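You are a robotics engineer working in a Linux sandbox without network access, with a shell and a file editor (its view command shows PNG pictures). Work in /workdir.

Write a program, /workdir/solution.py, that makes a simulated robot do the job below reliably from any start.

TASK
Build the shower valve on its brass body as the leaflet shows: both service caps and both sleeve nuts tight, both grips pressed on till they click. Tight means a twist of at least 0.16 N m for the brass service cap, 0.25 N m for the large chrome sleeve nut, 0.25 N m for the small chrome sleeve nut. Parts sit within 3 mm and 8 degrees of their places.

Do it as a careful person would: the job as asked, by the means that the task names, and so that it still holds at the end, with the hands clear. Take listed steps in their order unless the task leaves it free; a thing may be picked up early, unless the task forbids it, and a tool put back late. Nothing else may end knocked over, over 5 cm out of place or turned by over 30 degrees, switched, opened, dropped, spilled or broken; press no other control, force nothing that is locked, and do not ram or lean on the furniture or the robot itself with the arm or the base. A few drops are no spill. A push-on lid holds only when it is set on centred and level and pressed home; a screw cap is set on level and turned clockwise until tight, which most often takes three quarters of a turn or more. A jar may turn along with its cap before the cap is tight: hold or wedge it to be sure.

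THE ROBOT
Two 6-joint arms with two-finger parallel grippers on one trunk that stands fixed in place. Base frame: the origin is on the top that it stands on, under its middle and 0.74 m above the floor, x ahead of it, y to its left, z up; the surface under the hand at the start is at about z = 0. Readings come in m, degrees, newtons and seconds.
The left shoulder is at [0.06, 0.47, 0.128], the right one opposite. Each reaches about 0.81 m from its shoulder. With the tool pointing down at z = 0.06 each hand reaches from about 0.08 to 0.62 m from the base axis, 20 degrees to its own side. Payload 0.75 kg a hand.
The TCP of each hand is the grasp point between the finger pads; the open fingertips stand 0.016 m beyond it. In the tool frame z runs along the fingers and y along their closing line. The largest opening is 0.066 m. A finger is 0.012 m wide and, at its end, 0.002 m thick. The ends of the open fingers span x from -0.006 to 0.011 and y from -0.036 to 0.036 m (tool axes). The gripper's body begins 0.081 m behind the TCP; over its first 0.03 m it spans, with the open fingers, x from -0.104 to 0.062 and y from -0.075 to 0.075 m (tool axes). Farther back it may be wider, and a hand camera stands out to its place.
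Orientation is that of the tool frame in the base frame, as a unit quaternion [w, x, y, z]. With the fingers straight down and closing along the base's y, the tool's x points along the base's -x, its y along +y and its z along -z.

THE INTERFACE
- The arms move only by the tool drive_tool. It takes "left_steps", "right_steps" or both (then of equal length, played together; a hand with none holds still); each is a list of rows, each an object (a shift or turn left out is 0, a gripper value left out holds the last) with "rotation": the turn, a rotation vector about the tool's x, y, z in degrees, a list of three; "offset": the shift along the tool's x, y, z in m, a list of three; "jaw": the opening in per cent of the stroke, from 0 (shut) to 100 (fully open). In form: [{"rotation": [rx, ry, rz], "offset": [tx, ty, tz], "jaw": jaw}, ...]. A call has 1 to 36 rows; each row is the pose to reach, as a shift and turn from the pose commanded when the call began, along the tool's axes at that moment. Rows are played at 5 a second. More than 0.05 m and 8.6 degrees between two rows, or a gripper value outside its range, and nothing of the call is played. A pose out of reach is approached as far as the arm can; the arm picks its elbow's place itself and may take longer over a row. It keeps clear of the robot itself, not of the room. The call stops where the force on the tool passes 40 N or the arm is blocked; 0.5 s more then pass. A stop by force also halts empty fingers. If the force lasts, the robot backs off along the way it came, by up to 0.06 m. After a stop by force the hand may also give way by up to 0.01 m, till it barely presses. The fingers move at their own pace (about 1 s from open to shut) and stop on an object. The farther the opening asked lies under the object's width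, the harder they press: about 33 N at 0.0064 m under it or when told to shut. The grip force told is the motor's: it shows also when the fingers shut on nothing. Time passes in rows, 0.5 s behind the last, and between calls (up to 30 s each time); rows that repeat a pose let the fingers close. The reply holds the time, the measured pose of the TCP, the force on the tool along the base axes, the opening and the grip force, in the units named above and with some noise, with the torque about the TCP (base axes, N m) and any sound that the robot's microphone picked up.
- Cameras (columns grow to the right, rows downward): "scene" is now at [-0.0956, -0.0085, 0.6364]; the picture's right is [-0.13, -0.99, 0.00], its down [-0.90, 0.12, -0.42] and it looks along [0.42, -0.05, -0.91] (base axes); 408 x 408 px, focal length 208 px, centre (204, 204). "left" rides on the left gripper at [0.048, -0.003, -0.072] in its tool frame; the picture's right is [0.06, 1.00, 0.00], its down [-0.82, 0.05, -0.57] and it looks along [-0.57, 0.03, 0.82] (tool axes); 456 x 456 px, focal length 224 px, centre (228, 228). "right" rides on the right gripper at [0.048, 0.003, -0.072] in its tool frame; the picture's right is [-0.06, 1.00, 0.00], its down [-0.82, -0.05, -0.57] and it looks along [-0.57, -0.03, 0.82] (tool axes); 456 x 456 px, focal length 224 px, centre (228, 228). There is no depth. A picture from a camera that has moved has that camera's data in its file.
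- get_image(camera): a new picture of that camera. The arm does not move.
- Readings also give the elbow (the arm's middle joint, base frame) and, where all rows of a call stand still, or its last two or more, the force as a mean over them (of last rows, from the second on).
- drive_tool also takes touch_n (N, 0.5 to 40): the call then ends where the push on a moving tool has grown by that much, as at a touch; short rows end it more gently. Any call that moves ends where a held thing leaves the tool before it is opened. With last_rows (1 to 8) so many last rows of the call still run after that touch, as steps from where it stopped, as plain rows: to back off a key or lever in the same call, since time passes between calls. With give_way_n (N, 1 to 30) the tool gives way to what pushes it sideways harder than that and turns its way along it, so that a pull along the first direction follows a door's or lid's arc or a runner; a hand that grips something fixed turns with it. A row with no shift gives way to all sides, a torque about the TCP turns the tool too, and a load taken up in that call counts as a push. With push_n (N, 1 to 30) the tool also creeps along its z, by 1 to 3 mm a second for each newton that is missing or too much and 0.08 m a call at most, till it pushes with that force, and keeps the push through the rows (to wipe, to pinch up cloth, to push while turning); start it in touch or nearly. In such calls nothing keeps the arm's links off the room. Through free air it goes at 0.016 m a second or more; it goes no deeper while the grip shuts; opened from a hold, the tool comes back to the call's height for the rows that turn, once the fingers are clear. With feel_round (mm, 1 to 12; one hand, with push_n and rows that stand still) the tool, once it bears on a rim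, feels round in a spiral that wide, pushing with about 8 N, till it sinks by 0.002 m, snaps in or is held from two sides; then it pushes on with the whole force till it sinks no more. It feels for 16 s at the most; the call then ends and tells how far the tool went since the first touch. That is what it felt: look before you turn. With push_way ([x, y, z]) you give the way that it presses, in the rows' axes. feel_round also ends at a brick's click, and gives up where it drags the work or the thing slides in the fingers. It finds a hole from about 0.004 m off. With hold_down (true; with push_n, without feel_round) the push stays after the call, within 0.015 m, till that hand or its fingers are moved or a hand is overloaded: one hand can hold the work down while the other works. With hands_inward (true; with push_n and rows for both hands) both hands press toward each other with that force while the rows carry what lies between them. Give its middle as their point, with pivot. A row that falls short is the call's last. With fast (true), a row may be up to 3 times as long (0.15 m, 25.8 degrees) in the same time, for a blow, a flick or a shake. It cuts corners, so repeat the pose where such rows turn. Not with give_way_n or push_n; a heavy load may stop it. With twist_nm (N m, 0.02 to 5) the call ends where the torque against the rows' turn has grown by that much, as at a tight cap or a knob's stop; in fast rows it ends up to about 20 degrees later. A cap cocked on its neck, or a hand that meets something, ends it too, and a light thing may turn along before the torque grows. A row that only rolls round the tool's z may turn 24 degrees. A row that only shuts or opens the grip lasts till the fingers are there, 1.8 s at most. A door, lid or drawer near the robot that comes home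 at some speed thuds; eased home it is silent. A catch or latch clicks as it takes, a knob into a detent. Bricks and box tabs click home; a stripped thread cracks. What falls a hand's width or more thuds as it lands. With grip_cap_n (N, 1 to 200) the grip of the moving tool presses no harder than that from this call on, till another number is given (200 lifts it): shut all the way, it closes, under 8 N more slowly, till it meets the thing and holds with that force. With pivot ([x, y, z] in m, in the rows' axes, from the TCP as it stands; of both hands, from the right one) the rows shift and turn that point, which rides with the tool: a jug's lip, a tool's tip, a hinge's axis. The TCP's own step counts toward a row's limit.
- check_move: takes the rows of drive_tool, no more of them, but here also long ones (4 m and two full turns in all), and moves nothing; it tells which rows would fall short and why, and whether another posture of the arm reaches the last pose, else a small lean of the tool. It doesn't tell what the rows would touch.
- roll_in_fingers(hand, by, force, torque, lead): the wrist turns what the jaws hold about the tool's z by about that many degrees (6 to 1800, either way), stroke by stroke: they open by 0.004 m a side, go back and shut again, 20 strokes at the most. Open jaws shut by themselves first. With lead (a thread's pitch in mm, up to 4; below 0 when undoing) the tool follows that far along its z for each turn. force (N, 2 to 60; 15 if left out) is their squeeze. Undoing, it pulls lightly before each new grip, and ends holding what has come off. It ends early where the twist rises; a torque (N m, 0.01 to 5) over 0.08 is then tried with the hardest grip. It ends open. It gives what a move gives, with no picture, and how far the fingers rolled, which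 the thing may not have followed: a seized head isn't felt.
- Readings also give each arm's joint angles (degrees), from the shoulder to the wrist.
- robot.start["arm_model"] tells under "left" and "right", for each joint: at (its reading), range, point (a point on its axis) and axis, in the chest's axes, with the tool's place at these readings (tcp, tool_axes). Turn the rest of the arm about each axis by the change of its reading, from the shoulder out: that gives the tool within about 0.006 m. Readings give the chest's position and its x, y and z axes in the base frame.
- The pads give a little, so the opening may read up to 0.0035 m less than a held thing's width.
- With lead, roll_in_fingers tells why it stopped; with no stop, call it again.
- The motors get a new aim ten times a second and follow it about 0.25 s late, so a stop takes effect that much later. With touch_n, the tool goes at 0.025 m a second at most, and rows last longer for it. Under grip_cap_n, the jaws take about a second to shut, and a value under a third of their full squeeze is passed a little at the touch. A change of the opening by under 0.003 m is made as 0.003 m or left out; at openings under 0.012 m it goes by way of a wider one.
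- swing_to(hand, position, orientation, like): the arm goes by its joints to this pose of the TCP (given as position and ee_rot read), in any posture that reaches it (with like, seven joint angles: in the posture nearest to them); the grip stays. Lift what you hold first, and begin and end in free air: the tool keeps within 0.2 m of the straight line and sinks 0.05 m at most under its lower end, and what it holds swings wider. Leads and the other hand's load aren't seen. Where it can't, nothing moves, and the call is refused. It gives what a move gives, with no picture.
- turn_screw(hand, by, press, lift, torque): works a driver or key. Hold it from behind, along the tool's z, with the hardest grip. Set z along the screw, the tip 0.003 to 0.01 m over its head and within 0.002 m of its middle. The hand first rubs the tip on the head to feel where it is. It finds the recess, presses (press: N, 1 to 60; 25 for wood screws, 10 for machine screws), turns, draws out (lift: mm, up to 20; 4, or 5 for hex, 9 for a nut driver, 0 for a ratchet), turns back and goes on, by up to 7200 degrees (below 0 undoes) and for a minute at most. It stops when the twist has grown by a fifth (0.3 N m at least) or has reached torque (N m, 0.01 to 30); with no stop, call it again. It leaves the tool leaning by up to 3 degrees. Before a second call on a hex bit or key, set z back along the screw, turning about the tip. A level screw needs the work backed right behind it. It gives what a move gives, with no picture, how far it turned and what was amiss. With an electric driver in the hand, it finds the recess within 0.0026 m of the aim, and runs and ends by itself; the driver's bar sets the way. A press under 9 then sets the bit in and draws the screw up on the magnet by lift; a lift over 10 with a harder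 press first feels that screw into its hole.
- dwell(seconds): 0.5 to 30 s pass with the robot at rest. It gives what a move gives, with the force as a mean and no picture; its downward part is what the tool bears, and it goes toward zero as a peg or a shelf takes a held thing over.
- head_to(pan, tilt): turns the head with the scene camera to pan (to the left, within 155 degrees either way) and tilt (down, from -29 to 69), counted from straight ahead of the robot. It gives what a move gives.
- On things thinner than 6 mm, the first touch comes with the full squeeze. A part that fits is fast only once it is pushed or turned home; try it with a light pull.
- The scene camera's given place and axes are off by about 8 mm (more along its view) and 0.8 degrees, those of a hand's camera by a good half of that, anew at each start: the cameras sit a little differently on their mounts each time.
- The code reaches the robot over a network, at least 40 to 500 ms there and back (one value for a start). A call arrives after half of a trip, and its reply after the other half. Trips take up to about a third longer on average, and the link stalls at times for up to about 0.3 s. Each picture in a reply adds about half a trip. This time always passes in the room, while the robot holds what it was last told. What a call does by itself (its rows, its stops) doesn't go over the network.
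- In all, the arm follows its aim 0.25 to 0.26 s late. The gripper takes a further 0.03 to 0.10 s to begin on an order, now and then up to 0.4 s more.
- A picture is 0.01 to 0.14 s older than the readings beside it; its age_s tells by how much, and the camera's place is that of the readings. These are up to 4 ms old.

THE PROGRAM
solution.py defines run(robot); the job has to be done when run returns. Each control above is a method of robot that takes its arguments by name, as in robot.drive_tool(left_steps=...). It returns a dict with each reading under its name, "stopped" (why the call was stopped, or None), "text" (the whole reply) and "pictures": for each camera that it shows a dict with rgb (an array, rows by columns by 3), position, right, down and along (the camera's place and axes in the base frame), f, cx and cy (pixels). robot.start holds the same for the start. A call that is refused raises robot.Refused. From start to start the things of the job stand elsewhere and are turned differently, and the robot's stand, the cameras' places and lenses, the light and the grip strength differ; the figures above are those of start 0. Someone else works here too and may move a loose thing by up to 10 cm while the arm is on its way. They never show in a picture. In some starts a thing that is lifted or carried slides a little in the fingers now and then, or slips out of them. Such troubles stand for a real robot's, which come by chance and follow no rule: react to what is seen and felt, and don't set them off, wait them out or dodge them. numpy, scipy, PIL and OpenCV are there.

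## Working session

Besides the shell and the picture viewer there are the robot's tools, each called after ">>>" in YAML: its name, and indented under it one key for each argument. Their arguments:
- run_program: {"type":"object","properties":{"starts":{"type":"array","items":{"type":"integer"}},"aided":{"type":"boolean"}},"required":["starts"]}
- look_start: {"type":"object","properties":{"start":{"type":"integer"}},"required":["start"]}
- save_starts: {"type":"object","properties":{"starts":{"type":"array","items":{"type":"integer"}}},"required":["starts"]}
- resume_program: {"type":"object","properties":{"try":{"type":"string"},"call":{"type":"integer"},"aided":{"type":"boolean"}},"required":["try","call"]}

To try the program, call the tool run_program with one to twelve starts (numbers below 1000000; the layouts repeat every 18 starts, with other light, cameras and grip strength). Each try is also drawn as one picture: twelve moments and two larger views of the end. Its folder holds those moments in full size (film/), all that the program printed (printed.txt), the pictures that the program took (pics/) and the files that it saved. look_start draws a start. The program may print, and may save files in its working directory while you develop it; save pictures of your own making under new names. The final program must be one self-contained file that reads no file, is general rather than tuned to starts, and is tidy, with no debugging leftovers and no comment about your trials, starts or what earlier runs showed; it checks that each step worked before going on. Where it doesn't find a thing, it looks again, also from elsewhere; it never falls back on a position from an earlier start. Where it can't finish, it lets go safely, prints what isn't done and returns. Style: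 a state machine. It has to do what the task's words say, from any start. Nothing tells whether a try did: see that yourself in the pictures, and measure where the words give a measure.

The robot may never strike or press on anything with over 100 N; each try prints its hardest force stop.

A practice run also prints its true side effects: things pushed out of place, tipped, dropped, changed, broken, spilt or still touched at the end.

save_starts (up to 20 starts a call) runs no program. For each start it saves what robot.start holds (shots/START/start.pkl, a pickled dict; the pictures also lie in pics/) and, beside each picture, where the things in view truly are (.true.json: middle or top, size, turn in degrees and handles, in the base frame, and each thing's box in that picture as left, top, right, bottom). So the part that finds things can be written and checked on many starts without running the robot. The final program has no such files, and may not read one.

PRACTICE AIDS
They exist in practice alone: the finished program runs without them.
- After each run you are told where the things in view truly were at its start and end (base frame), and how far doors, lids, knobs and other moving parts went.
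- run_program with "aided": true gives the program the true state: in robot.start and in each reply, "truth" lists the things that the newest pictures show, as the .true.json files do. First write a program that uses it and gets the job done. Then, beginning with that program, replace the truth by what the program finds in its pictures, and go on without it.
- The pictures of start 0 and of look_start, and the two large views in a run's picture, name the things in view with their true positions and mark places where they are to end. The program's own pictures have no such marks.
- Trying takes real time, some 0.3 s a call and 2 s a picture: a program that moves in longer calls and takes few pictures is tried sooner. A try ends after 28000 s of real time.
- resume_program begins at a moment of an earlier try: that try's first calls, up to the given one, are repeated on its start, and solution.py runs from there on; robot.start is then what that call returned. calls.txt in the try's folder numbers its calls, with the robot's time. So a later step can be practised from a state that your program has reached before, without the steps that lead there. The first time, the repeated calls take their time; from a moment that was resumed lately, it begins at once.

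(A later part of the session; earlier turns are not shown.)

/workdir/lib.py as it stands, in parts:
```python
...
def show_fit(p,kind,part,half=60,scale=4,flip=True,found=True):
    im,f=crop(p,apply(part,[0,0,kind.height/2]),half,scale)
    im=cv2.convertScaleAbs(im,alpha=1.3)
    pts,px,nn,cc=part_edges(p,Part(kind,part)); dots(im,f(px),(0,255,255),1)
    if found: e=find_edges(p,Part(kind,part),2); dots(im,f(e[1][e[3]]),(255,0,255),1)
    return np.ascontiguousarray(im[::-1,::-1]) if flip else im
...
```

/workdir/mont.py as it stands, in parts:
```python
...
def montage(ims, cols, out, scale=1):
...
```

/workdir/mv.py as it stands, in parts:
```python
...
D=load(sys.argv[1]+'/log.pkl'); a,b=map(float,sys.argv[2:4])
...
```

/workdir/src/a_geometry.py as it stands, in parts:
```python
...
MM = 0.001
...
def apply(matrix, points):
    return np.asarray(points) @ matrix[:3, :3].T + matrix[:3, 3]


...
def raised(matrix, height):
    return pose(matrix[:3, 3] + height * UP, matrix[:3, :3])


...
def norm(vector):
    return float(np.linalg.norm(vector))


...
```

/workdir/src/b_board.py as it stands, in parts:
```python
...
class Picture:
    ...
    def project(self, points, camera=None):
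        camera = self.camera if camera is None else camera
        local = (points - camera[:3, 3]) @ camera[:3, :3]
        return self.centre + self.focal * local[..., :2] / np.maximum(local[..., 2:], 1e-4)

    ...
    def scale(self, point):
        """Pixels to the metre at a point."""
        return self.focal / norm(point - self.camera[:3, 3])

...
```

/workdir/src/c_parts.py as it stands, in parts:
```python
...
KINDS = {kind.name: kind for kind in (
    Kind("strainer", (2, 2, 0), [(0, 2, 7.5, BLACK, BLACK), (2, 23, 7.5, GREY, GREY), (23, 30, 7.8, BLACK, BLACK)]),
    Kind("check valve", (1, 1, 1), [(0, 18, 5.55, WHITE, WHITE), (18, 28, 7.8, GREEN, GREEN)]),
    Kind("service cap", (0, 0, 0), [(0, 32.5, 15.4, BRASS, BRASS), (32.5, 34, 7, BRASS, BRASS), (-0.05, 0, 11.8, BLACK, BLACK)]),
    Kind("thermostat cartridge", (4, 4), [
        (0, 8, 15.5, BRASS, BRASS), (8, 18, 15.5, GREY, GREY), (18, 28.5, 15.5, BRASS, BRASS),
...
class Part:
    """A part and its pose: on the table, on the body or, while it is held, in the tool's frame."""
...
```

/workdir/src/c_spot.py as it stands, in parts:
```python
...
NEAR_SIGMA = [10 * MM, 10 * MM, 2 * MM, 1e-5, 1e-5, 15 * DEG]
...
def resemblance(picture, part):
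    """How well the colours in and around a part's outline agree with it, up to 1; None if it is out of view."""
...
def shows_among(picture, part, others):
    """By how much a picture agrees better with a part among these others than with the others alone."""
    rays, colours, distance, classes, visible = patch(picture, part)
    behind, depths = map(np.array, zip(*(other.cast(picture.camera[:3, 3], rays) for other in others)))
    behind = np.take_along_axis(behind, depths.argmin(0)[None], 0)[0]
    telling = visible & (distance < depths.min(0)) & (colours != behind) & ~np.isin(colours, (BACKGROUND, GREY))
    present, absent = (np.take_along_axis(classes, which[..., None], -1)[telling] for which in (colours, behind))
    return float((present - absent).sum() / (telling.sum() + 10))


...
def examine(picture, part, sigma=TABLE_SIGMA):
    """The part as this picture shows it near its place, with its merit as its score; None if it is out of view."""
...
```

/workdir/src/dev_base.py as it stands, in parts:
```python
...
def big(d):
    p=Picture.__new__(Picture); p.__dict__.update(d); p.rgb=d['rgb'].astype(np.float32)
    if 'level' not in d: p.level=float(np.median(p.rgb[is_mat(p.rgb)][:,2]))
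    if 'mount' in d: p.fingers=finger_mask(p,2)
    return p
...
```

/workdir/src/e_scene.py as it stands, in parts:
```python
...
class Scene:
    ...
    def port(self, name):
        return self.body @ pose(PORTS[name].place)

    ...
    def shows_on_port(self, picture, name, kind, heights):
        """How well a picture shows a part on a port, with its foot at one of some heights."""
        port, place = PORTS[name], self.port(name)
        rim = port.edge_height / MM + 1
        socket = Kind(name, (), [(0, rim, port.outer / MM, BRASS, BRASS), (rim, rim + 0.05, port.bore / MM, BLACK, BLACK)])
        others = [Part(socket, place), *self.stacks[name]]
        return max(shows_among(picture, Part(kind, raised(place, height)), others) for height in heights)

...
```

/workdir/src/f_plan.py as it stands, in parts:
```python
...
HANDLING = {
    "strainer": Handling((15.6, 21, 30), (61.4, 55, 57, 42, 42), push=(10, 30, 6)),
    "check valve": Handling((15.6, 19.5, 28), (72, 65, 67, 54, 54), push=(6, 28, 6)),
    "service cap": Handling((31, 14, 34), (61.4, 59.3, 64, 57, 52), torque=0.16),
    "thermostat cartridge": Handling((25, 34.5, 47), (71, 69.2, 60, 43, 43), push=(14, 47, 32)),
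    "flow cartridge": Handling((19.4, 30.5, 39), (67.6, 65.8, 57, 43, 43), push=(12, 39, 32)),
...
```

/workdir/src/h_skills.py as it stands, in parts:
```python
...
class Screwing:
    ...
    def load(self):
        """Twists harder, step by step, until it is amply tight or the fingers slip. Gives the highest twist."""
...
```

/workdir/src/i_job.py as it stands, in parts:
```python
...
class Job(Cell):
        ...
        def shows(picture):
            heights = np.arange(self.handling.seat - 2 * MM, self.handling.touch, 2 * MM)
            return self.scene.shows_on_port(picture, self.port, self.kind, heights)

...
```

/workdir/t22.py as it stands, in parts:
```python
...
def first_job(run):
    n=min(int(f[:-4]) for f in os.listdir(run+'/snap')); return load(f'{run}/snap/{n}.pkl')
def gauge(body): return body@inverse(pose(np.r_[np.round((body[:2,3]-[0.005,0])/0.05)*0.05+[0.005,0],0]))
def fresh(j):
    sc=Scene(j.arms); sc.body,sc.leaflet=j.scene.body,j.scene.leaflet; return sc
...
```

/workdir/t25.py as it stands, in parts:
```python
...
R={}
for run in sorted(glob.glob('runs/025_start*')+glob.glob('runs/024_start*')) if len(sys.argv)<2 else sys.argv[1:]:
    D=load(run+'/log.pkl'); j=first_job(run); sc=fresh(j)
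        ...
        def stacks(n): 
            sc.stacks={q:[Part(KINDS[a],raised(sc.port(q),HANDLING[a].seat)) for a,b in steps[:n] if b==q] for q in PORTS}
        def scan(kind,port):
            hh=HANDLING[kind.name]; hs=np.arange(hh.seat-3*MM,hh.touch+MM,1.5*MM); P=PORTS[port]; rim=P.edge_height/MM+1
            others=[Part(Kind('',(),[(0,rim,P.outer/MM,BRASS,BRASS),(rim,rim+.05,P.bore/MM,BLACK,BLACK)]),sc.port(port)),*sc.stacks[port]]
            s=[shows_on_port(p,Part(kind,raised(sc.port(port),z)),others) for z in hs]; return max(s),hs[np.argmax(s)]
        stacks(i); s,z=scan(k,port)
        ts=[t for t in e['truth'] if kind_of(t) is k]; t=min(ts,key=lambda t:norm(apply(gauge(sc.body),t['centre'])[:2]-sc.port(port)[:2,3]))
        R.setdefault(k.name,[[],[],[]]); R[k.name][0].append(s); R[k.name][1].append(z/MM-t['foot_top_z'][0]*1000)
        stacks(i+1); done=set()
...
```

>>> run_program:
  starts: [6,7,8,9,15,16]
  aided: true

```text
start 6: the program ran to its end; ended at 1633 s after 918 calls; force stops 0; side effects: none; picture: runs/026_start6/film.png
truly, at the start (base frame, m): mesh strainer middle [0.391, 0.271, 0.015], turned 72.0 degrees; mesh strainer middle [0.189, 0.211, 0.015], turned -117.0 degrees; green check valve middle [0.331, 0.247, 0.014], turned 176.0 degrees; thermostat cartridge middle [0.229, -0.215, 0.033], turned -171.0 degrees; flow cartridge middle [0.387, -0.134, 0.029], turned 175.0 degrees; red stop ring middle [0.344, -0.073, 0.005], turned -111.0 degrees; brass service cap middle [0.28, 0.42, 0.017], turned 12.0 degrees; brass service cap middle [0.478, 0.458, 0.017], turned -36.0 degrees; large chrome sleeve nut middle [0.358, -0.342, 0.011], turned 121.0 degrees; temperature grip middle [0.391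, -0.211, 0.014], turned -45.0 degrees; small chrome sleeve nut middle [0.044, -0.096, 0.011], turned -51.0 degrees; flow grip middle [0.203, -0.368, 0.014], turned 88.0 degrees; leaflet middle [0.582, 0.059, 0.133], turned -89.0 degrees; check valve holder middle [0.22, 0.32, 0.007], turned -90.0 degrees
truly, at the end (base frame, m): red stop ring middle [0.255, 0.099, 0.085], turned -107.0 degrees; brass service cap middle [0.255, 0.03, 0.069], turned -16.0 degrees; brass service cap middle [0.255, 0.17, 0.069], turned -92.0 degrees; large chrome sleeve nut middle [0.255, 0.1, 0.069], turned -172.0 degrees; temperature grip middle [0.255, 0.1, 0.104], turned 21.0 degrees; small chrome sleeve nut middle [0.34, 0.1, 0.065], turned -86.0 degrees; flow grip middle [0.34, 0.1, 0.096], turned 173.0 degrees; check valve holder middle [0.22, 0.32, 0.007], turned -90.0 degrees
service cap: tight with 0.33 N m after 1078 degrees
STOP 453.6 stopped in row 5 (left hand): the held thing left the tool; the comman
carry (service cap): the left hand was stopped: stopped in row 5 (left hand): the held thing left the tool; the commanded pose is now the measured one
grasp (service cap): there is no room to take it
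grasp (service cap): it is not where it was
grasp (service cap): the fingers are 6 mm off
service cap: tight with 0.36 N m after 1072 degrees
grasp (flow cartridge): the fingers did not close on it
grasp (flow cartridge): the fingers are 3 mm off
large nut: tight with 0.49 N m after 1089 degrees
small nut: tight with 0.52 N m after 1094 degrees
The valve is built.
left 0 t 1633.3 calls 918 pics 119 cpu 80

start 7: the program ran to its end; ended at 1512 s after 753 calls; force stops 0; side effects: none; picture: runs/026_start7/film.png
truly, at the start (base frame, m): mesh strainer middle [0.195, 0.056, 0.015], turned -109.0 degrees; green check valve middle [0.32, 0.339, 0.014], turned -103.0 degrees; thermostat cartridge middle [0.41, -0.277, 0.033], turned 138.0 degrees; flow cartridge middle [0.201, -0.339, 0.029], turned 151.0 degrees; brass service cap middle [0.416, 0.338, 0.017], turned -95.0 degrees; brass service cap middle [0.355, 0.238, 0.017], turned -163.0 degrees; large chrome sleeve nut middle [0.279, -0.117, 0.011], turned -154.0 degrees; temperature grip middle [0.352, -0.162, 0.014], turned -179.0 degrees; small chrome sleeve nut middle [0.179, -0.188, 0.011], turned 101.0 degrees; flow grip middle [0.552, -0.387, 0.014], turned 3.0 degrees; check valve holder middle [0.27, 0.27, 0.007], turned -90.0 degrees; leaflet middle [0.649, 0.05, 0.133], turned -90.0 degrees
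truly, at the end (base frame, m): thermostat cartridge middle [0.305, 0.05, 0.076], turned 164.0 degrees; red stop ring middle [0.306, 0.049, 0.085], turned -39.0 degrees; brass service cap middle [0.305, 0.12, 0.069], turned -127.0 degrees; brass service cap middle [0.305, -0.02, 0.069], turned 178.0 degrees; large chrome sleeve nut middle [0.305, 0.05, 0.069], turned -155.0 degrees; temperature grip middle [0.305, 0.05, 0.104], turned -166.0 degrees; small chrome sleeve nut middle [0.39, 0.05, 0.065], turned 97.0 degrees; flow grip middle [0.39, 0.05, 0.096], turned 33.0 degrees; check valve holder middle [0.27, 0.27, 0.007], turned -90.0 degrees
approach (check valve): it is not where it was
service cap: tight with 0.36 N m after 1072 degrees
service cap: tight with 0.29 N m after 1092 degrees
large nut: tight with 0.53 N m after 1095 degrees
small nut: tight with 0.50 N m after 1091 degrees
The valve is built.
left 0 t 1511.7 calls 753 pics 86 cpu 54

start 8: the program ran to its end; ended at 1374 s after 784 calls; force stops 1, the hardest at 40 N; side effects: none; picture: runs/026_start8/film.png
truly, at the start (base frame, m): mesh strainer middle [0.189, 0.191, 0.015], turned -81.0 degrees; green check valve middle [0.469, 0.104, 0.014], turned 113.0 degrees; mesh strainer middle [0.449, 0.577, 0.015], turned -2.0 degrees; green check valve middle [0.312, -0.027, 0.014], turned -70.0 degrees; thermostat cartridge middle [0.166, -0.146, 0.033], turned 84.0 degrees; flow cartridge middle [0.306, -0.353, 0.029], turned -154.0 degrees; red stop ring middle [0.393, 0.317, 0.005], turned 160.0 degrees; brass service cap middle [0.29, 0.516, 0.017], turned -167.0 degrees; brass service cap middle [0.487, 0.508, 0.017], turned 140.0 degrees; large chrome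 sleeve nut middle [0.25, -0.067, 0.011], turned 83.0 degrees; temperature grip middle [0.485, -0.006, 0.014], turned -33.0 degrees; small chrome sleeve nut middle [0.378, -0.07, 0.011], turned -116.0 degrees; flow grip middle [0.338, -0.22, 0.014], turned 42.0 degrees; check valve holder middle [0.27, 0.37, 0.007], turned -90.0 degrees; leaflet middle [0.655, 0.121, 0.133], turned -92.0 degrees
truly, at the end (base frame, m): red stop ring middle [0.306, 0.15, 0.085], turned 132.0 degrees; brass service cap middle [0.305, 0.08, 0.069], turned 120.0 degrees; brass service cap middle [0.305, 0.22, 0.069], turned 101.0 degrees; large chrome sleeve nut middle [0.305, 0.15, 0.069], turned 96.0 degrees; temperature grip middle [0.305, 0.15, 0.104], turned -38.0 degrees; small chrome sleeve nut middle [0.39, 0.15, 0.065], turned -42.0 degrees; flow grip middle [0.39, 0.15, 0.096], turned 119.0 degrees; check valve holder middle [0.27, 0.37, 0.007], turned -90.0 degrees
service cap: tight with 0.33 N m after 1096 degrees
service cap: tight with 0.33 N m after 1094 degrees
STOP 824.6 stopped in row 3 (left hand): the force on the tool passed its limit a
large nut: tight with 0.48 N m after 1094 degrees
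small nut: tight with 0.53 N m after 1090 degrees
approach (flow grip): it is not where it was
The valve is built.
left 0 t 1374.4 calls 784 pics 89 cpu 54

start 9: the program ran to its end; ended at 1283 s after 751 calls; force stops 1, the hardest at 40 N; side effects: none; picture: runs/026_start9/film.png
truly, at the start (base frame, m): mesh strainer middle [0.352, 0.505, 0.015], turned -28.0 degrees; green check valve middle [0.394, 0.365, 0.014], turned -40.0 degrees; mesh strainer middle [0.21, 0.338, 0.015], turned 153.0 degrees; thermostat cartridge middle [0.134, -0.169, 0.033], turned -65.0 degrees; flow cartridge middle [0.478, -0.002, 0.029], turned -167.0 degrees; red stop ring middle [0.369, 0.22, 0.005], turned 152.0 degrees; brass service cap middle [0.149, 0.207, 0.017], turned -1.0 degrees; brass service cap middle [0.438, 0.243, 0.017], turned 35.0 degrees; large chrome sleeve nut middle [0.443, -0.303, 0.011], turned -149.0 degrees; temperature grip middle [0.205, -0.414, 0.014], turned 50.0 degrees; small chrome sleeve nut middle [0.138, -0.303, 0.011], turned 51.0 degrees; flow grip middle [0.413, -0.151, 0.014], turned -92.0 degrees; check valve holder middle [0.27, 0.27, 0.007], turned -90.0 degrees; leaflet middle [0.646, 0.075, 0.133], turned -90.0 degrees
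truly, at the end (base frame, m): brass service cap middle [0.305, 0.12, 0.069], turned 30.0 degrees; brass service cap middle [0.305, -0.02, 0.069], turned 9.0 degrees; large chrome sleeve nut middle [0.305, 0.05, 0.069], turned -120.0 degrees; temperature grip middle [0.305, 0.05, 0.104], turned 126.0 degrees; small chrome sleeve nut middle [0.39, 0.05, 0.065], turned 90.0 degrees; flow grip middle [0.39, 0.05, 0.096], turned -96.0 degrees; check valve holder middle [0.27, 0.27, 0.007], turned -90.0 degrees
service cap: tight with 0.34 N m after 1096 degrees
service cap: tight with 0.34 N m after 1083 degrees
STOP 741.0 stopped in row 3 (left hand): the force on the tool passed its limit a
large nut: tight with 0.57 N m after 1090 degrees
STOP 911.2 stopped in row 5 (right hand): the held thing left the tool; the comma
put_down (small nut): the right hand was stopped: stopped in row 5 (right hand): the held thing left the tool; the commanded pose is now the measured one
small nut: tight with 0.48 N m after 1102 degrees
The valve is built.
left 0 t 1282.7 calls 751 pics 88 cpu 49

start 15: the program ran to its end; ended at 1433 s after 791 calls; force stops 1, the hardest at 40 N; side effects: none; picture: runs/026_start15/film.png
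truly, at the start (base frame, m): mesh strainer middle [0.3, 0.356, 0.015], turned 28.0 degrees; green check valve middle [0.281, 0.212, 0.014], turned -99.0 degrees; mesh strainer middle [0.463, -0.103, 0.015], turned -165.0 degrees; thermostat cartridge middle [0.229, -0.338, 0.033], turned 122.0 degrees; flow cartridge middle [0.47, -0.436, 0.029], turned -94.0 degrees; red stop ring middle [0.425, 0.174, 0.005], turned -12.0 degrees; brass service cap middle [0.355, 0.425, 0.017], turned 21.0 degrees; brass service cap middle [0.481, 0.274, 0.017], turned -61.0 degrees; large chrome sleeve nut middle [0.443, -0.212, 0.011], turned -32.0 degrees; temperature grip middle [0.211, -0.187, 0.014], turned 92.0 degrees; small chrome sleeve nut middle [0.306, -0.348, 0.011], turned -54.0 degrees; flow grip middle [0.394, -0.33, 0.014], turned -170.0 degrees; check valve holder middle [0.22, 0.22, 0.007], turned -90.0 degrees; leaflet middle [0.615, 0.018, 0.133], turned -89.0 degrees
truly, at the end (base frame, m): thermostat cartridge middle [0.255, 0.0, 0.076], turned 158.0 degrees; flow cartridge middle [0.34, 0.0, 0.072], turned -41.0 degrees; red stop ring middle [0.255, 0.0, 0.085], turned -35.0 degrees; brass service cap middle [0.255, -0.07, 0.069], turned -16.0 degrees; brass service cap middle [0.255, 0.07, 0.069], turned -90.0 degrees; large chrome sleeve nut middle [0.255, 0.0, 0.069], turned -5.0 degrees; temperature grip middle [0.255, 0.0, 0.104], turned 105.0 degrees; small chrome sleeve nut middle [0.34, 0.0, 0.065], turned -21.0 degrees; flow grip middle [0.34, 0.0, 0.096], turned -132.0 degrees; check valve holder middle [0.22, 0.22, 0.007], turned -90.0 degrees
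STOP 254.5 stopped in row 6 (left hand): the held thing left the tool; the comman
carry (check valve): the left hand was stopped: stopped in row 6 (left hand): the held thing left the tool; the commanded pose is now the measured one
inspect (check valve): it is not on its port
grasp (check valve): the fingers are 5 mm off
grasp (check valve): the fingers are 5 mm off
grasp (check valve): there is no room to take it
grasp (check valve): the fingers are 4 mm off
approach (service cap): it is not where it was
service cap: tight with 0.35 N m after 1087 degrees
service cap: tight with 0.33 N m after 1079 degrees
large nut: tight with 0.54 N m after 1099 degrees
small nut: tight with 0.48 N m after 1079 degrees
STOP 1330.2 stopped in row 2 (right hand): the force on the tool passed its limit 
The valve is built.
left 0 t 1432.7 calls 791 pics 103 cpu 56

start 16: the program ran to its end; ended at 569 s after 260 calls; force stops 0; side effects: none; picture: runs/026_start16/film.png
truly, at the start (base frame, m): mesh strainer middle [0.368, 0.203, 0.015], turned -110.0 degrees; green check valve middle [0.36, 0.337, 0.014], turned 178.0 degrees; green check valve middle [0.216, 0.168, 0.014], turned 65.0 degrees; thermostat cartridge middle [0.491, 0.122, 0.033], turned 145.0 degrees; flow cartridge middle [0.471, -0.124, 0.029], turned -171.0 degrees; red stop ring middle [0.235, 0.386, 0.005], turned 100.0 degrees; brass service cap middle [0.216, 0.104, 0.017], turned 126.0 degrees; brass service cap middle [0.189, 0.254, 0.017], turned -84.0 degrees; large chrome sleeve nut middle [0.269, -0.379, 0.011], turned -58.0 degrees; temperature grip middle [0.404, -0.271, 0.014], turned 5.0 degrees; small chrome sleeve nut middle [0.381, -0.172, 0.011], turned 71.0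 degrees; flow grip middle [0.223, -0.261, 0.014], turned -102.0 degrees; check valve holder middle [0.27, 0.27, 0.007], turned -90.0 degrees; leaflet middle [0.652, 0.118, 0.133], turned -94.0 degrees
truly, at the end (base frame, m): green check valve middle [0.36, 0.337, 0.014], turned 178.0 degrees; mesh strainer middle [0.417, 0.426, 0.008], turned 87.0 degrees; thermostat cartridge middle [0.491, 0.122, 0.033], turned 145.0 degrees; flow cartridge middle [0.471, -0.124, 0.029], turned -171.0 degrees; red stop ring middle [0.235, 0.386, 0.005], turned 100.0 degrees; brass service cap middle [0.216, 0.104, 0.017], turned 126.0 degrees; brass service cap middle [0.189, 0.254, 0.017], turned -84.0 degrees; large chrome sleeve nut middle [0.269, -0.379, 0.011], turned -58.0 degrees; temperature grip middle [0.404, -0.271, 0.014], turned 5.0 degrees; small chrome sleeve nut middle [0.381, -0.172, 0.011], turned 71.0 degrees; flow grip middle [0.223, -0.261, 0.014], turned -102.0 degrees; check valve holder middle [0.27, 0.27, 0.007], turned -90.0 degrees
inspect (strainer): it is not on its port
set_on (strainer): it caught on the rim
approach (strainer): it is not where it was
put_down (strainer): there is no room to put it down
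put_down (strainer): there is no room to put it down
put_down (strainer): there is no room to put it down
put_down (strainer): there is no room to put it down
put_down (strainer): there is no room to put it down
put_down (strainer): there is no room to put it down
put_down (strainer): there is no room to put it down
put_down (strainer): there is no room to put it down
put_down (strainer): there is no room to put it down
put_down (strainer): there is no room to put it down
put_down (strainer): there is no room to put it down
put_down (strainer): there is no room to put it down
Not done: strainer (hot port), strainer (cold port), check valve (hot port), check valve (cold port), service cap (hot port), service cap (cold port), thermostat cartridge (thermostat port), flow cartridge (flow port), large nut (thermostat port), small nut (flow port), stop ring (thermostat port), temperature grip (thermostat port), flow grip (flow port)
left 13 t 568.4 calls 260 pics 34 cpu 152
```

```bash
cd /workdir
tar czf bak/src_026.tgz src; head -60 runs/026_start16/events.txt | cut -c1-170
```

```text
0s #0 survey strainer None
137s #59 choose strainer right
137s #59 approach strainer left tilt 0 w16 way 0->0 at [365. 202.  15.] b0.69 r 0.41 relay False
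162s #62 grasp strainer left
171s #68    truth [0.368, 0.203, 0.015] tilt 0 foot 0.00 yaw -110.00
176s #70 carry strainer left
179s #71 set_on strainer left
179s #72    truth [0.305, 0.116, 0.094] tilt 0 foot 79.00 yaw -134.00 inhand [-0.9 -1.6  1.6] tilt 0.1
188s #78       F0 z63.4 xy1.2,-1.3 aim0.0,0.0,61.8 read[1.6, -1.7, 3.1]  
190s #79       F0 z62.5 xy1.4,-1.2 aim0.0,0.0,59.8 read[-0.4, 0.3, 5.7]  
191s #80       F3 z62.5 xy1.5,-1.3 aim0.0,0.0,58.9 read[-2.5, 5.2, 6.9]  
193s #81       F3 z62.5 xy1.6,-1.2 aim0.0,0.7,58.9 read[2.0, -3.2, 7.2]  
194s #82       F3 z62.5 xy1.6,-1.3 aim-1.0,0.0,58.9 read[1.4, -2.6, 6.2]  
196s #83       F3 z62.5 xy1.7,-1.3 aim0.0,-1.3,58.9 read[-2.7, 3.2, 5.8]  
198s #84       F3 z62.6 xy2.0,-1.2 aim1.5,0.0,58.9 read[-4.5, 4.2, 1.8]  
199s #85       F3 z60.6 xy1.0,2.1 aim0.0,1.8,58.9 read[6.5, -9.5, 0.5]  
201s #86       F3 z60.3 xy0.8,1.9 aim1.0,2.1,57.0 read[-2.5, 1.4, 5.1]  
202s #87       F3 z60.2 xy0.8,1.9 aim1.0,2.9,57.0 read[3.3, -7.8, 7.2]  
204s #88       F3 z59.5 xy0.5,1.8 aim0.0,2.1,57.0 read[-1.8, 2.7, -1.9]  
206s #89       F3 z56.4 xy0.5,1.8 aim1.0,0.9,57.0 read[-7.3, 9.9, -1.4]  
207s #90       F3 z53.2 xy0.5,1.6 aim0.5,1.8,53.0 read[-1.5, 0.3, 5.0]  
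209s #91       F3 z50.1 xy0.8,1.9 aim0.5,1.8,49.7 read[-0.2, -1.4, 3.6]  
210s #92       F3 z46.8 xy0.9,1.7 aim0.5,1.8,46.6 read[0.9, -2.1, 4.7]  
212s #93       F3 z42.6 xy0.6,1.8 aim0.5,1.8,43.3 read[-1.4, -0.5, 4.0]  
213s #94       F2 z42.2 xy0.6,1.7 aim0.5,1.8,39.1 read[-2.8, 1.7, 10.0]  
214s #95       F5 z42.2 xy0.6,1.6 aim0.5,1.8,38.7 read[-1.6, 0.1, 18.1]  
216s #96       F0 z42.2 xy0.5,1.6 aim0.5,1.8,38.7 read[-3.0, 3.0, 9.2]  
219s #98 inspect strainer left
219s #99    truth [0.305, 0.12, 0.057] tilt 0 foot 42.00 yaw -134.00
222s #101    truth [0.305, 0.12, 0.057] tilt 0 foot 42.00 yaw -134.00
229s #103    truth [0.305, 0.12, 0.057] tilt 0 foot 42.00 yaw -134.00
234s #105    truth [0.305, 0.12, 0.057] tilt 0 foot 42.00 yaw -134.00
239s #107    truth [0.305, 0.12, 0.057] tilt 0 foot 42.00 yaw -134.00
244s #109    truth [0.305, 0.12, 0.057] tilt 0 foot 42.00 yaw -134.00
244s #109 !! it is not on its port
244s #109 recover strainer left
244s #109 choose strainer left
244s #109 approach strainer left tilt 0 w16 way 0->0 at [508. 353.  15.] b0.56 r 0.46 relay False
252s #111 grasp strainer left
262s #117    truth [0.514, 0.354, 0.015] tilt 0 foot 0.00 yaw -32.00
266s #119 carry strainer left
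271s #120 set_on strainer left
271s #121    truth [0.306, 0.117, 0.093] tilt 0 foot 78.00 yaw -45.00 inhand [-1.5 -1.4  2.9] tilt 0.3
280s #127       F0 z72.8 xy1.8,-1.9 aim0.0,0.0,65.0 read[-2.3, 1.9, 19.7]  
282s #128       F3 z72.3 xy2.0,-2.3 aim0.0,0.0,65.0 read[-4.4, 6.3, 18.4]  
283s #129       F3 z72.2 xy2.0,-2.3 aim0.0,0.0,65.0 read[-3.2, 5.6, 19.2]  
285s #130       F3 z72.3 xy2.0,-2.2 aim0.0,0.7,65.0 read[2.2, -4.1, 19.4]  
286s #131       F3 z72.3 xy2.0,-2.1 aim-1.0,0.0,65.0 read[1.3, -0.5, 17.6]  
288s #132       F3 z72.2 xy2.0,-2.3 aim0.0,-1.3,65.0 read[-6.6, 10.2, 17.0]  
290s #133       F3 z72.2 xy2.1,-2.3 aim1.5,0.0,65.0 read[-3.9, 3.8, 18.4]  
291s #134       F3 z72.3 xy1.4,-1.1 aim0.0,1.8,65.0 read[5.7, -7.1, 14.4]  
293s #135       F3 z72.3 xy1.1,-0.8 aim-2.1,0.0,65.0 read[-1.4, 3.6, 10.7]  
295s #136       F3 z71.7 xy2.2,-2.2 aim0.0,-2.4,65.0 read[-7.4, 10.1, 16.7]  
296s #137       F3 z71.6 xy2.3,-2.1 aim2.6,0.0,65.0 read[2.7, -4.6, 17.9]  
298s #138       F3 z71.6 xy0.9,-0.2 aim0.0,2.9,65.0 read[5.6, -7.9, 14.6]  
300s #139       F3 z71.7 xy0.8,-0.3 aim-3.2,0.0,65.0 read[-3.4, 6.5, 13.1]  
301s #140       F3 z71.5 xy2.5,-3.1 aim0.0,-3.5,65.0 read[-6.0, 9.2, 15.7]  
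303s #141       F3 z71.3 xy2.9,-3.8 aim3.7,0.0,65.0 read[4.6, -6.7, 14.8]  
305s #142       F3 z70.8 xy0.9,0.3 aim0.0,4.0,65.0 read[5.7, -8.5, 12.3]  
306s #143       F3 z70.6 xy1.7,-1.6 aim0.9,0.3,65.0 read[-4.7, 8.8, 14.8]  
```

```bash
cd /workdir; cat pv.py; python3 pv.py runs/026_start16 150 400 2>&1 | tail -3
```

```text
from lib import *
D=load(sys.argv[1]+'/log.pkl'); a,b=map(float,sys.argv[2:4]); ims=[]
for e in D['log']:
    if a<=e['t']<=b:
        im=np.ascontiguousarray(cv2.convertScaleAbs(bgr(e['pic']),alpha=1.2)[::-1,::-1]); cv2.putText(im,f"{e['t']:.0f} {e['tag']} {e['kind']}",(5,450),0,0.5,(0,255,255)); ims.append(im)
montage(ims,min(4,len(ims)),'v/pv.png')
```

```bash
cd /workdir; cat > t31.py <<'E'
# inspect pictures with the on-port score: RUN t0 t1
from t22 import *
ims=[]
for spec in sys.argv[1:]:
  run,a,b=spec.split(','); run='runs/'+run; D=load(run+'/log.pkl'); j=first_job(run); sc=fresh(j)
  for e in D['log']:
    if float(a)<=e['t']<=float(b) and e['tag']=='inspect':
        p=big(e['pic']); sc.body=e['body']; k=KINDS[e['kind']]; h=HANDLING[k.name]; sc.stacks[e['port']]=[Part(KINDS[n],q) for n,q in e['stack']]
        s=sc.shows_on_port(p,e['port'],k,np.arange(h.seat-2*MM,h.touch,2*MM))
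        im=show_fit(p,k,raised(sc.port(e['port']),h.seat),40,4,found=False); cv2.putText(im,f'{e["t"]:.0f} {s:.2f} L{p.level:.0f}',(3,12),0,0.45,(0,255,255)); ims.append(im)
montage(ims,6,'v/a.png')
E
python3 t31.py 026_start16,200,250 026_start15,250,300
```

```text
(no output)
```

View /workdir/v/a.png

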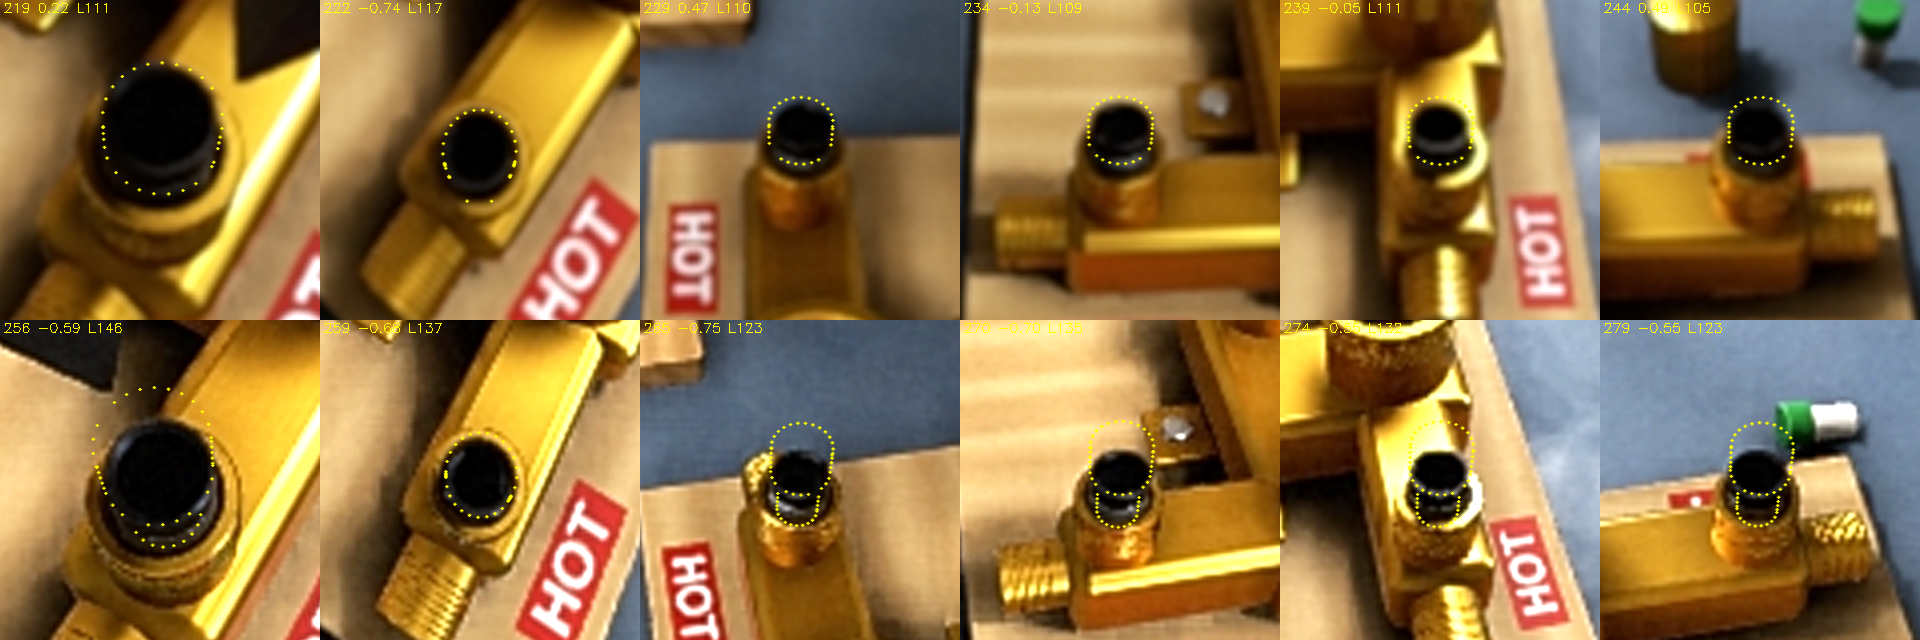

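```bash
cd /workdir; python3 - <<'E'
p='src/c_spot.py'; s=open(p).read()
s=s.replace('''    present, absent = (np''','''    telling = cv2.erode(telling.astype(np.uint8), np.ones((3, 3))) > 0
    present, absent = (np''')
open(p,'w').write(s)
s=open('t25.py').read()
s=s.replace("shows_on_port(p,Part","shows_among(p,Part").replace("glob.glob('runs/024_start*'))","glob.glob('runs/024_start*')+glob.glob('runs/026_start*'))").replace("t=min(ts,","\n        if not ts: continue\n        t=min(ts,").replace("is k]; \n","is k]\n")
s=s.replace("        R.setdefault(k.name","        if norm(apply(gauge(sc.body),t['centre'])[:2]-sc.port(port)[:2,3])>0.01: print('absent',k.name,round(s,2)); continue\n        R.setdefault(k.name")
open('t25.py','w').write(s)
E
python3 t25.py; python3 t31.py 026_start16,200,250 026_start15,250,300; grep -v "^[0-9]*s #[0-9]*       " runs/026_start16/events.txt | sed -n 22,45p | cut -c1-150
```

```text
absent check valve -0.55
absent check valve -0.71
absent check valve -0.74
absent check valve -0.72
absent check valve -0.55
absent check valve -0.56
strainer               51 present [0.   0.44 0.71] dz [-3.  -3.  -1.5  0.   1.5] absent [0. 0. 0.]
check valve            39 present [0.7  0.83 0.94] dz [-3.  -0.3  0.   1.5  3. ] absent [-0.23  0.    0.  ]
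thermostat cartridge   24 present [0.7  0.73 0.82] dz [-3.   -2.85  0.    1.5   6.  ] absent [0.   0.16 0.27]
flow cartridge         23 present [0.78 0.79 0.84] dz [-1.5 -1.2  0.   1.5  3. ] absent [-0.07  0.    0.08]
service cap            38 present [0.69 0.81 0.94] dz [-5.   -2.45  1.    4.    4.  ] absent [-0.03  0.    0.18]
large nut              19 present [0.48 0.56 0.65] dz [1.  2.2 4.  4.  4. ] absent [-0.38  0.    0.17]
small nut              18 present [0.5  0.58 0.71] dz [-5.   -1.85 -0.5   0.5   1.  ] absent [-0.47  0.    0.06]
stop ring              23 present [0.87 0.89 0.91] dz [0.  0.  1.5 4.5 4.5] absent [-0.32 -0.21 -0.14]
flow grip              17 present [0.63 0.67 0.8 ] dz [-1.  -1.   0.5  1.1  3.5] absent [0. 0. 0.]
temperature grip       19 present [0.81 0.82 0.85] dz [0.  0.  0.  1.5 1.5] absent [-0.56 -0.43 -0.36]
266s #119 carry strainer left
271s #120 set_on strainer left
271s #121    truth [0.306, 0.117, 0.093] tilt 0 foot 78.00 yaw -45.00 inhand [-1.5 -1.4  2.9] tilt 0.3
387s #193 !! it caught on the rim
387s #193 recover strainer left
390s #194 put_down strainer left
416s #208 choose strainer left
416s #208 approach strainer left tilt 0 w16 way 0->0 at [416. 424.  15.] b0.48 r 0.36 relay False
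419s #210 !! it is not where it was
419s #210 recover strainer left
419s #210 choose strainer left
419s #210 study strainer left
422s #212    truth [0.42, 0.43, 0.008] tilt 90 foot -2.00 yaw -94.00
429s #214    truth [0.42, 0.43, 0.008] tilt 90 foot -2.00 yaw -94.00
434s #216    truth [0.42, 0.43, 0.008] tilt 90 foot -2.00 yaw -94.00
439s #218    truth [0.42, 0.43, 0.008] tilt 90 foot -2.00 yaw -94.00
444s #220    truth [0.42, 0.43, 0.008] tilt 90 foot -2.00 yaw -94.00
444s #220 choose strainer left
444s #220 approach strainer left tilt 65 w16 way 1->1 at [418. 430.   4.] b0.55 r 0.36 relay True
456s #222 grasp strainer left
466s #228    truth [0.42, 0.43, 0.008] tilt 90 foot -2.00 yaw -94.00
470s #230 put_down strainer left
470s #230 !! there is no room to put it down
470s #230 recover strainer left
```

```bash
cd /workdir; f(){ echo "== $1"; awk -v a=$2 -v b=$3 '{t=$1+0} t>=a&&t<=b' runs/$1/events.txt | grep -v "^[0-9]*s #[0-9]*       " | grep -v recover | cut -c1-140; }; f 026_start6 445 700; f 026_start15 279 430
```

```text
== 026_start6
448s #264    truth [0.28, 0.42, 0.017] tilt 0 foot 0.00 yaw 12.00
452s #266 carry service cap left
454s #267 !! the left hand was stopped: stopped in row 5 (left hand): the held thing left the tool; the commanded pose is now the measured o
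455s #268 choose service cap left
455s #268 search service cap left
457s #270    truth [0.267, 0.316, 0.016] tilt 90 foot -4.00 yaw -4.00
463s #272    truth [0.267, 0.316, 0.016] tilt 90 foot -4.00 yaw -4.00
467s #274    truth [0.267, 0.316, 0.016] tilt 90 foot -4.00 yaw -4.00
472s #276    truth [0.267, 0.316, 0.016] tilt 90 foot -4.00 yaw -4.00
476s #278    truth [0.267, 0.316, 0.016] tilt 90 foot -4.00 yaw -4.00
476s #278 choose service cap left
476s #278 study service cap left
484s #280    truth [0.267, 0.316, 0.016] tilt 90 foot -4.00 yaw -4.00
490s #282    truth [0.255, 0.17, 0.069] tilt 0 foot 52.00 yaw -92.00
495s #284    truth [0.267, 0.316, 0.016] tilt 90 foot -4.00 yaw -4.00
499s #286    truth [0.267, 0.316, 0.016] tilt 90 foot -4.00 yaw -4.00
504s #288    truth [0.267, 0.316, 0.016] tilt 90 foot -4.00 yaw -4.00
504s #288 choose service cap left
504s #288 approach service cap left tilt 50 w31 way 1->0 at [269. 317.  15.] b0.59 r 0.26 relay True
517s #291 grasp service cap left
517s #291 !! there is no room to take it
517s #291 choose service cap left
517s #291 approach service cap left tilt -45 w31 way 1->0 at [270. 318.  16.] b0.60 r 0.26 relay True
525s #293 grasp service cap left
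534s #299    truth [0.261, 0.316, 0.016] tilt 90 foot -1.00 yaw -4.00
534s #299 !! it is not where it was
538s #300 choose service cap left
538s #300 study service cap left
542s #302    truth [0.261, 0.316, 0.016] tilt 90 foot -1.00 yaw -4.00
548s #304    truth [0.255, 0.17, 0.069] tilt 0 foot 52.00 yaw -92.00
553s #306    truth [0.261, 0.316, 0.016] tilt 90 foot -1.00 yaw -4.00
557s #308    truth [0.261, 0.316, 0.016] tilt 90 foot -1.00 yaw -4.00
562s #310    truth [0.261, 0.316, 0.016] tilt 90 foot -1.00 yaw -4.00
562s #310 choose service cap left
562s #310 approach service cap left tilt -45 w31 way 1->0 at [263. 318.  16.] b0.54 r 0.25 relay True
570s #312 grasp service cap left
579s #318    truth [0.259, 0.317, 0.016] tilt 90 foot -3.00 yaw -4.00
579s #318 !! the fingers are 6 mm off
583s #319 choose service cap left
583s #319 approach service cap left tilt -45 w31 way 1->0 at [262. 317.  15.] b0.54 r 0.25 relay True
585s #321 grasp service cap left
594s #327    truth [0.259, 0.317, 0.016] tilt 90 foot -3.00 yaw -4.00
598s #329 put_down service cap left
621s #341 choose service cap left
621s #341 approach service cap left tilt 0 w31 way 0->0 at [115. 125.  17.] b0.48 r 0.35 relay False
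625s #343 grasp service cap left
634s #349    truth [0.111, 0.125, 0.017] tilt 0 foot 0.00 yaw -33.00
637s #351 carry service cap left
641s #352 set_on service cap left
641s #353    truth [0.255, 0.031, 0.114] tilt 0 foot 97.00 yaw -21.00 inhand [-0.5  0.7 -0.3] tilt 0.4
659s #367 inspect service cap left
659s #368    truth [0.255, 0.03, 0.073] tilt 0 foot 57.00 yaw -23.00
659s #368 tighten service cap left
666s #370    truth [0.255, 0.03, 0.073] tilt 0 foot 57.00 yaw -23.00
== 026_start15
279s #145    truth [0.191, 0.109, 0.008] tilt 83 foot -4.00 yaw -153.00
279s #145 !! it is not on its port
279s #145 choose check valve left
279s #145 approach check valve left tilt 0 w16 way 0->0 at [283. 212.  14.] b0.62 r 0.34 relay False
286s #147 grasp check valve left
293s #153    truth [0.281, 0.212, 0.014] tilt 0 foot 0.00 yaw -99.00
297s #155 carry check valve left
300s #156 set_on check valve left
300s #157    truth [0.254, 0.069, 0.105] tilt 0 foot 91.00 yaw -106.00 inhand [-0.3 -1.3 -0.1] tilt 0.4
327s #177 inspect check valve left
327s #178    truth [0.255, 0.069, 0.068] tilt 0 foot 54.00 yaw -107.00
327s #178 next_step check valve left
327s #178 choose check valve left
327s #178 search check valve left
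331s #180    truth [0.255, 0.069, 0.068] tilt 0 foot 54.00 yaw -107.00
331s #180 choose check valve left
331s #180 study check valve left
334s #182    truth [0.255, 0.069, 0.068] tilt 0 foot 54.00 yaw -107.00
340s #184    truth [0.255, 0.069, 0.068] tilt 0 foot 54.00 yaw -107.00
345s #186    truth [0.191, 0.109, 0.008] tilt 83 foot -4.00 yaw -153.00
350s #188    truth [0.255, 0.069, 0.068] tilt 0 foot 54.00 yaw -107.00
354s #190    truth [0.255, 0.069, 0.068] tilt 0 foot 54.00 yaw -107.00
354s #190 choose check valve left
354s #190 approach check valve left tilt 50 w16 way 1->0 at [193. 108.   7.] b0.75 r 0.39 relay True
363s #192 grasp check valve left
371s #198    truth [0.191, 0.109, 0.008] tilt 83 foot -4.00 yaw -153.00
371s #198 !! the fingers are 5 mm off
375s #199 choose check valve left
375s #199 approach check valve left tilt 50 w16 way 1->0 at [193. 108.   7.] b0.76 r 0.39 relay True
378s #201 grasp check valve left
386s #207    truth [0.191, 0.109, 0.008] tilt 83 foot -4.00 yaw -153.00
386s #207 !! the fingers are 5 mm off
389s #208 choose check valve left
389s #208 approach check valve left tilt 50 w16 way 1->0 at [193. 108.   7.] b0.76 r 0.39 relay True
392s #210 grasp check valve left
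392s #210 !! there is no room to take it
392s #210 choose check valve left
392s #210 approach check valve right tilt -45 w16 way 1->0 at [193. 108.   7.] b0.76 r 0.59 relay True
406s #213 grasp check valve right
414s #219    truth [0.191, 0.11, 0.007] tilt 83 foot -4.00 yaw -144.00
418s #221 put_down check valve right
```

```bash
cd /workdir; cat > t32.py <<'E'
# pictures with the believed part drawn: RUN,t0,t1 ...
from t22 import *
ims=[]
for spec in sys.argv[1:]:
  run,a,b=spec.split(','); run='runs/'+run; D=load(run+'/log.pkl')
  for e in D['log']:
    if float(a)<=e['t']<=float(b) and e['part'] is not None:
        p=big(e['pic']); k=KINDS[e['kind']]; part=Part(k,e['part']); h=int(np.clip(0.045*p.scale(part.middle),30,110))
        if not p.shows(p.project(part.middle)): continue
        s=examine(p,part,NEAR_SIGMA); im=show_fit(p,k,(s or part).pose,h,max(1,round(160/h))); im=cv2.resize(im,(320,320))
        cv2.putText(im,f'{e["t"]:.0f} {e["tag"]} {s.score if s else -1:.2f} r{resemblance(p,s or part) or -1:.2f}',(3,12),0,0.45,(0,255,255)); ims.append(im)
montage(ims[:30],6,'v/a.png')
E
python3 t32.py 026_start6,480,600 026_start15,360,420 026_start16,417,470; cat mv.py; python3 mv.py runs/026_start15 363 372; python3 mv.py runs/026_start6 570 580
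```

```text
from lib import *
D=load(sys.argv[1]+'/log.pkl'); a,b=map(float,sys.argv[2:4])
for m in D['moves']:
    if a<=m['t']<=b: print(f"{m['t']:.0f} n{m['n']} miss",difference(m['tool'],m['target'])[:3]/MM,'z %.1f'%(m['tool'][2,3]/MM),'cmd-q',(m['cmd']-m['q'])/DEG,'roll %.0f'%(m['q'][5]/DEG),'push %.0f'%m['push'],'F',m['F'],'Tz',m['T'][2],'op %.1f'%(m['opening']/MM),'STOP' if m['stopped'] else '')
366 n7 miss [ 0.72 -1.62  3.75] z 44.3 cmd-q [ 0.    0.43  0.65 -0.35 -0.3  -0.41] roll -15 push 0 F [-0.2, -2.6, 4.0] Tz 0.04 op 31.4 
367 n4 miss [ 0.76 -1.3   0.75] z 33.9 cmd-q [-0.05  0.22  0.89 -0.43 -0.3  -0.48] roll -15 push 0 F [-0.6, -0.1, 2.9] Tz 0.11 op 31.4 
368 n3 miss [ 0.36 -0.56  1.65] z 29.8 cmd-q [-0.08  0.37  0.93 -0.45 -0.38 -0.39] roll -16 push 0 F [-0.4, -2.6, 3.0] Tz 0.05 op 31.4 
370 n3 miss [-0.05  0.61  0.36] z 23.6 cmd-q [-0.12  0.59  0.53 -0.37 -0.07 -0.06] roll -17 push 0 F [0.8, -2.4, 3.6] Tz 0.04 op 31.4 
371 n3 miss [-0.53  0.84  4.22] z 22.5 cmd-q [-0.    1.02  0.46 -0.55 -0.62 -0.36] roll -16 push 0 F [-1.7, 9.3, 12.9] Tz -0.03 op 30.7 
570 n22 miss [ 1.2  -0.08  0.86] z 94.8 cmd-q [-0.03  0.35  0.36 -0.01 -0.01 -0.24] roll 107 push 0 F [2.6, 0.5, 2.8] Tz -0.18 op 65.9 
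573 n6 miss [ 1.24 -1.56  1.56] z 61.9 cmd-q [ 0.07  0.34  0.46  0.15 -0.15  0.02] roll 112 push 0 F [-0.1, -0.7, 4.1] Tz -0.08 op 47.0 
574 n5 miss [ 0.9  -0.48  0.77] z 51.6 cmd-q [ 0.24  0.17  0.8  -0.1  -0.37  0.12] roll 114 push 0 F [1.5, 0.1, 3.3] Tz -0.18 op 47.0 
576 n5 miss [-0.83  0.41 -0.21] z 41.2 cmd-q [ 0.18  0.27  0.56 -0.19 -0.24  0.09] roll 115 push 0 F [2.2, 0.2, 4.0] Tz -0.21 op 47.0 
578 n5 miss [ 0.53 -0.37  1.45] z 33.5 cmd-q [ 0.06  0.51  0.51  0.13 -0.38 -0.09] roll 117 push 0 F [2.1, 0.4, 4.0] Tz -0.2 op 47.0 
579 n4 miss [0.62 0.31 2.93] z 27.9 cmd-q [-0.3   0.67  0.55  0.35 -0.97 -0.58] roll 118 push 0 F [0.3, 2.4, 14.5] Tz -0.14 op 45.8 
```

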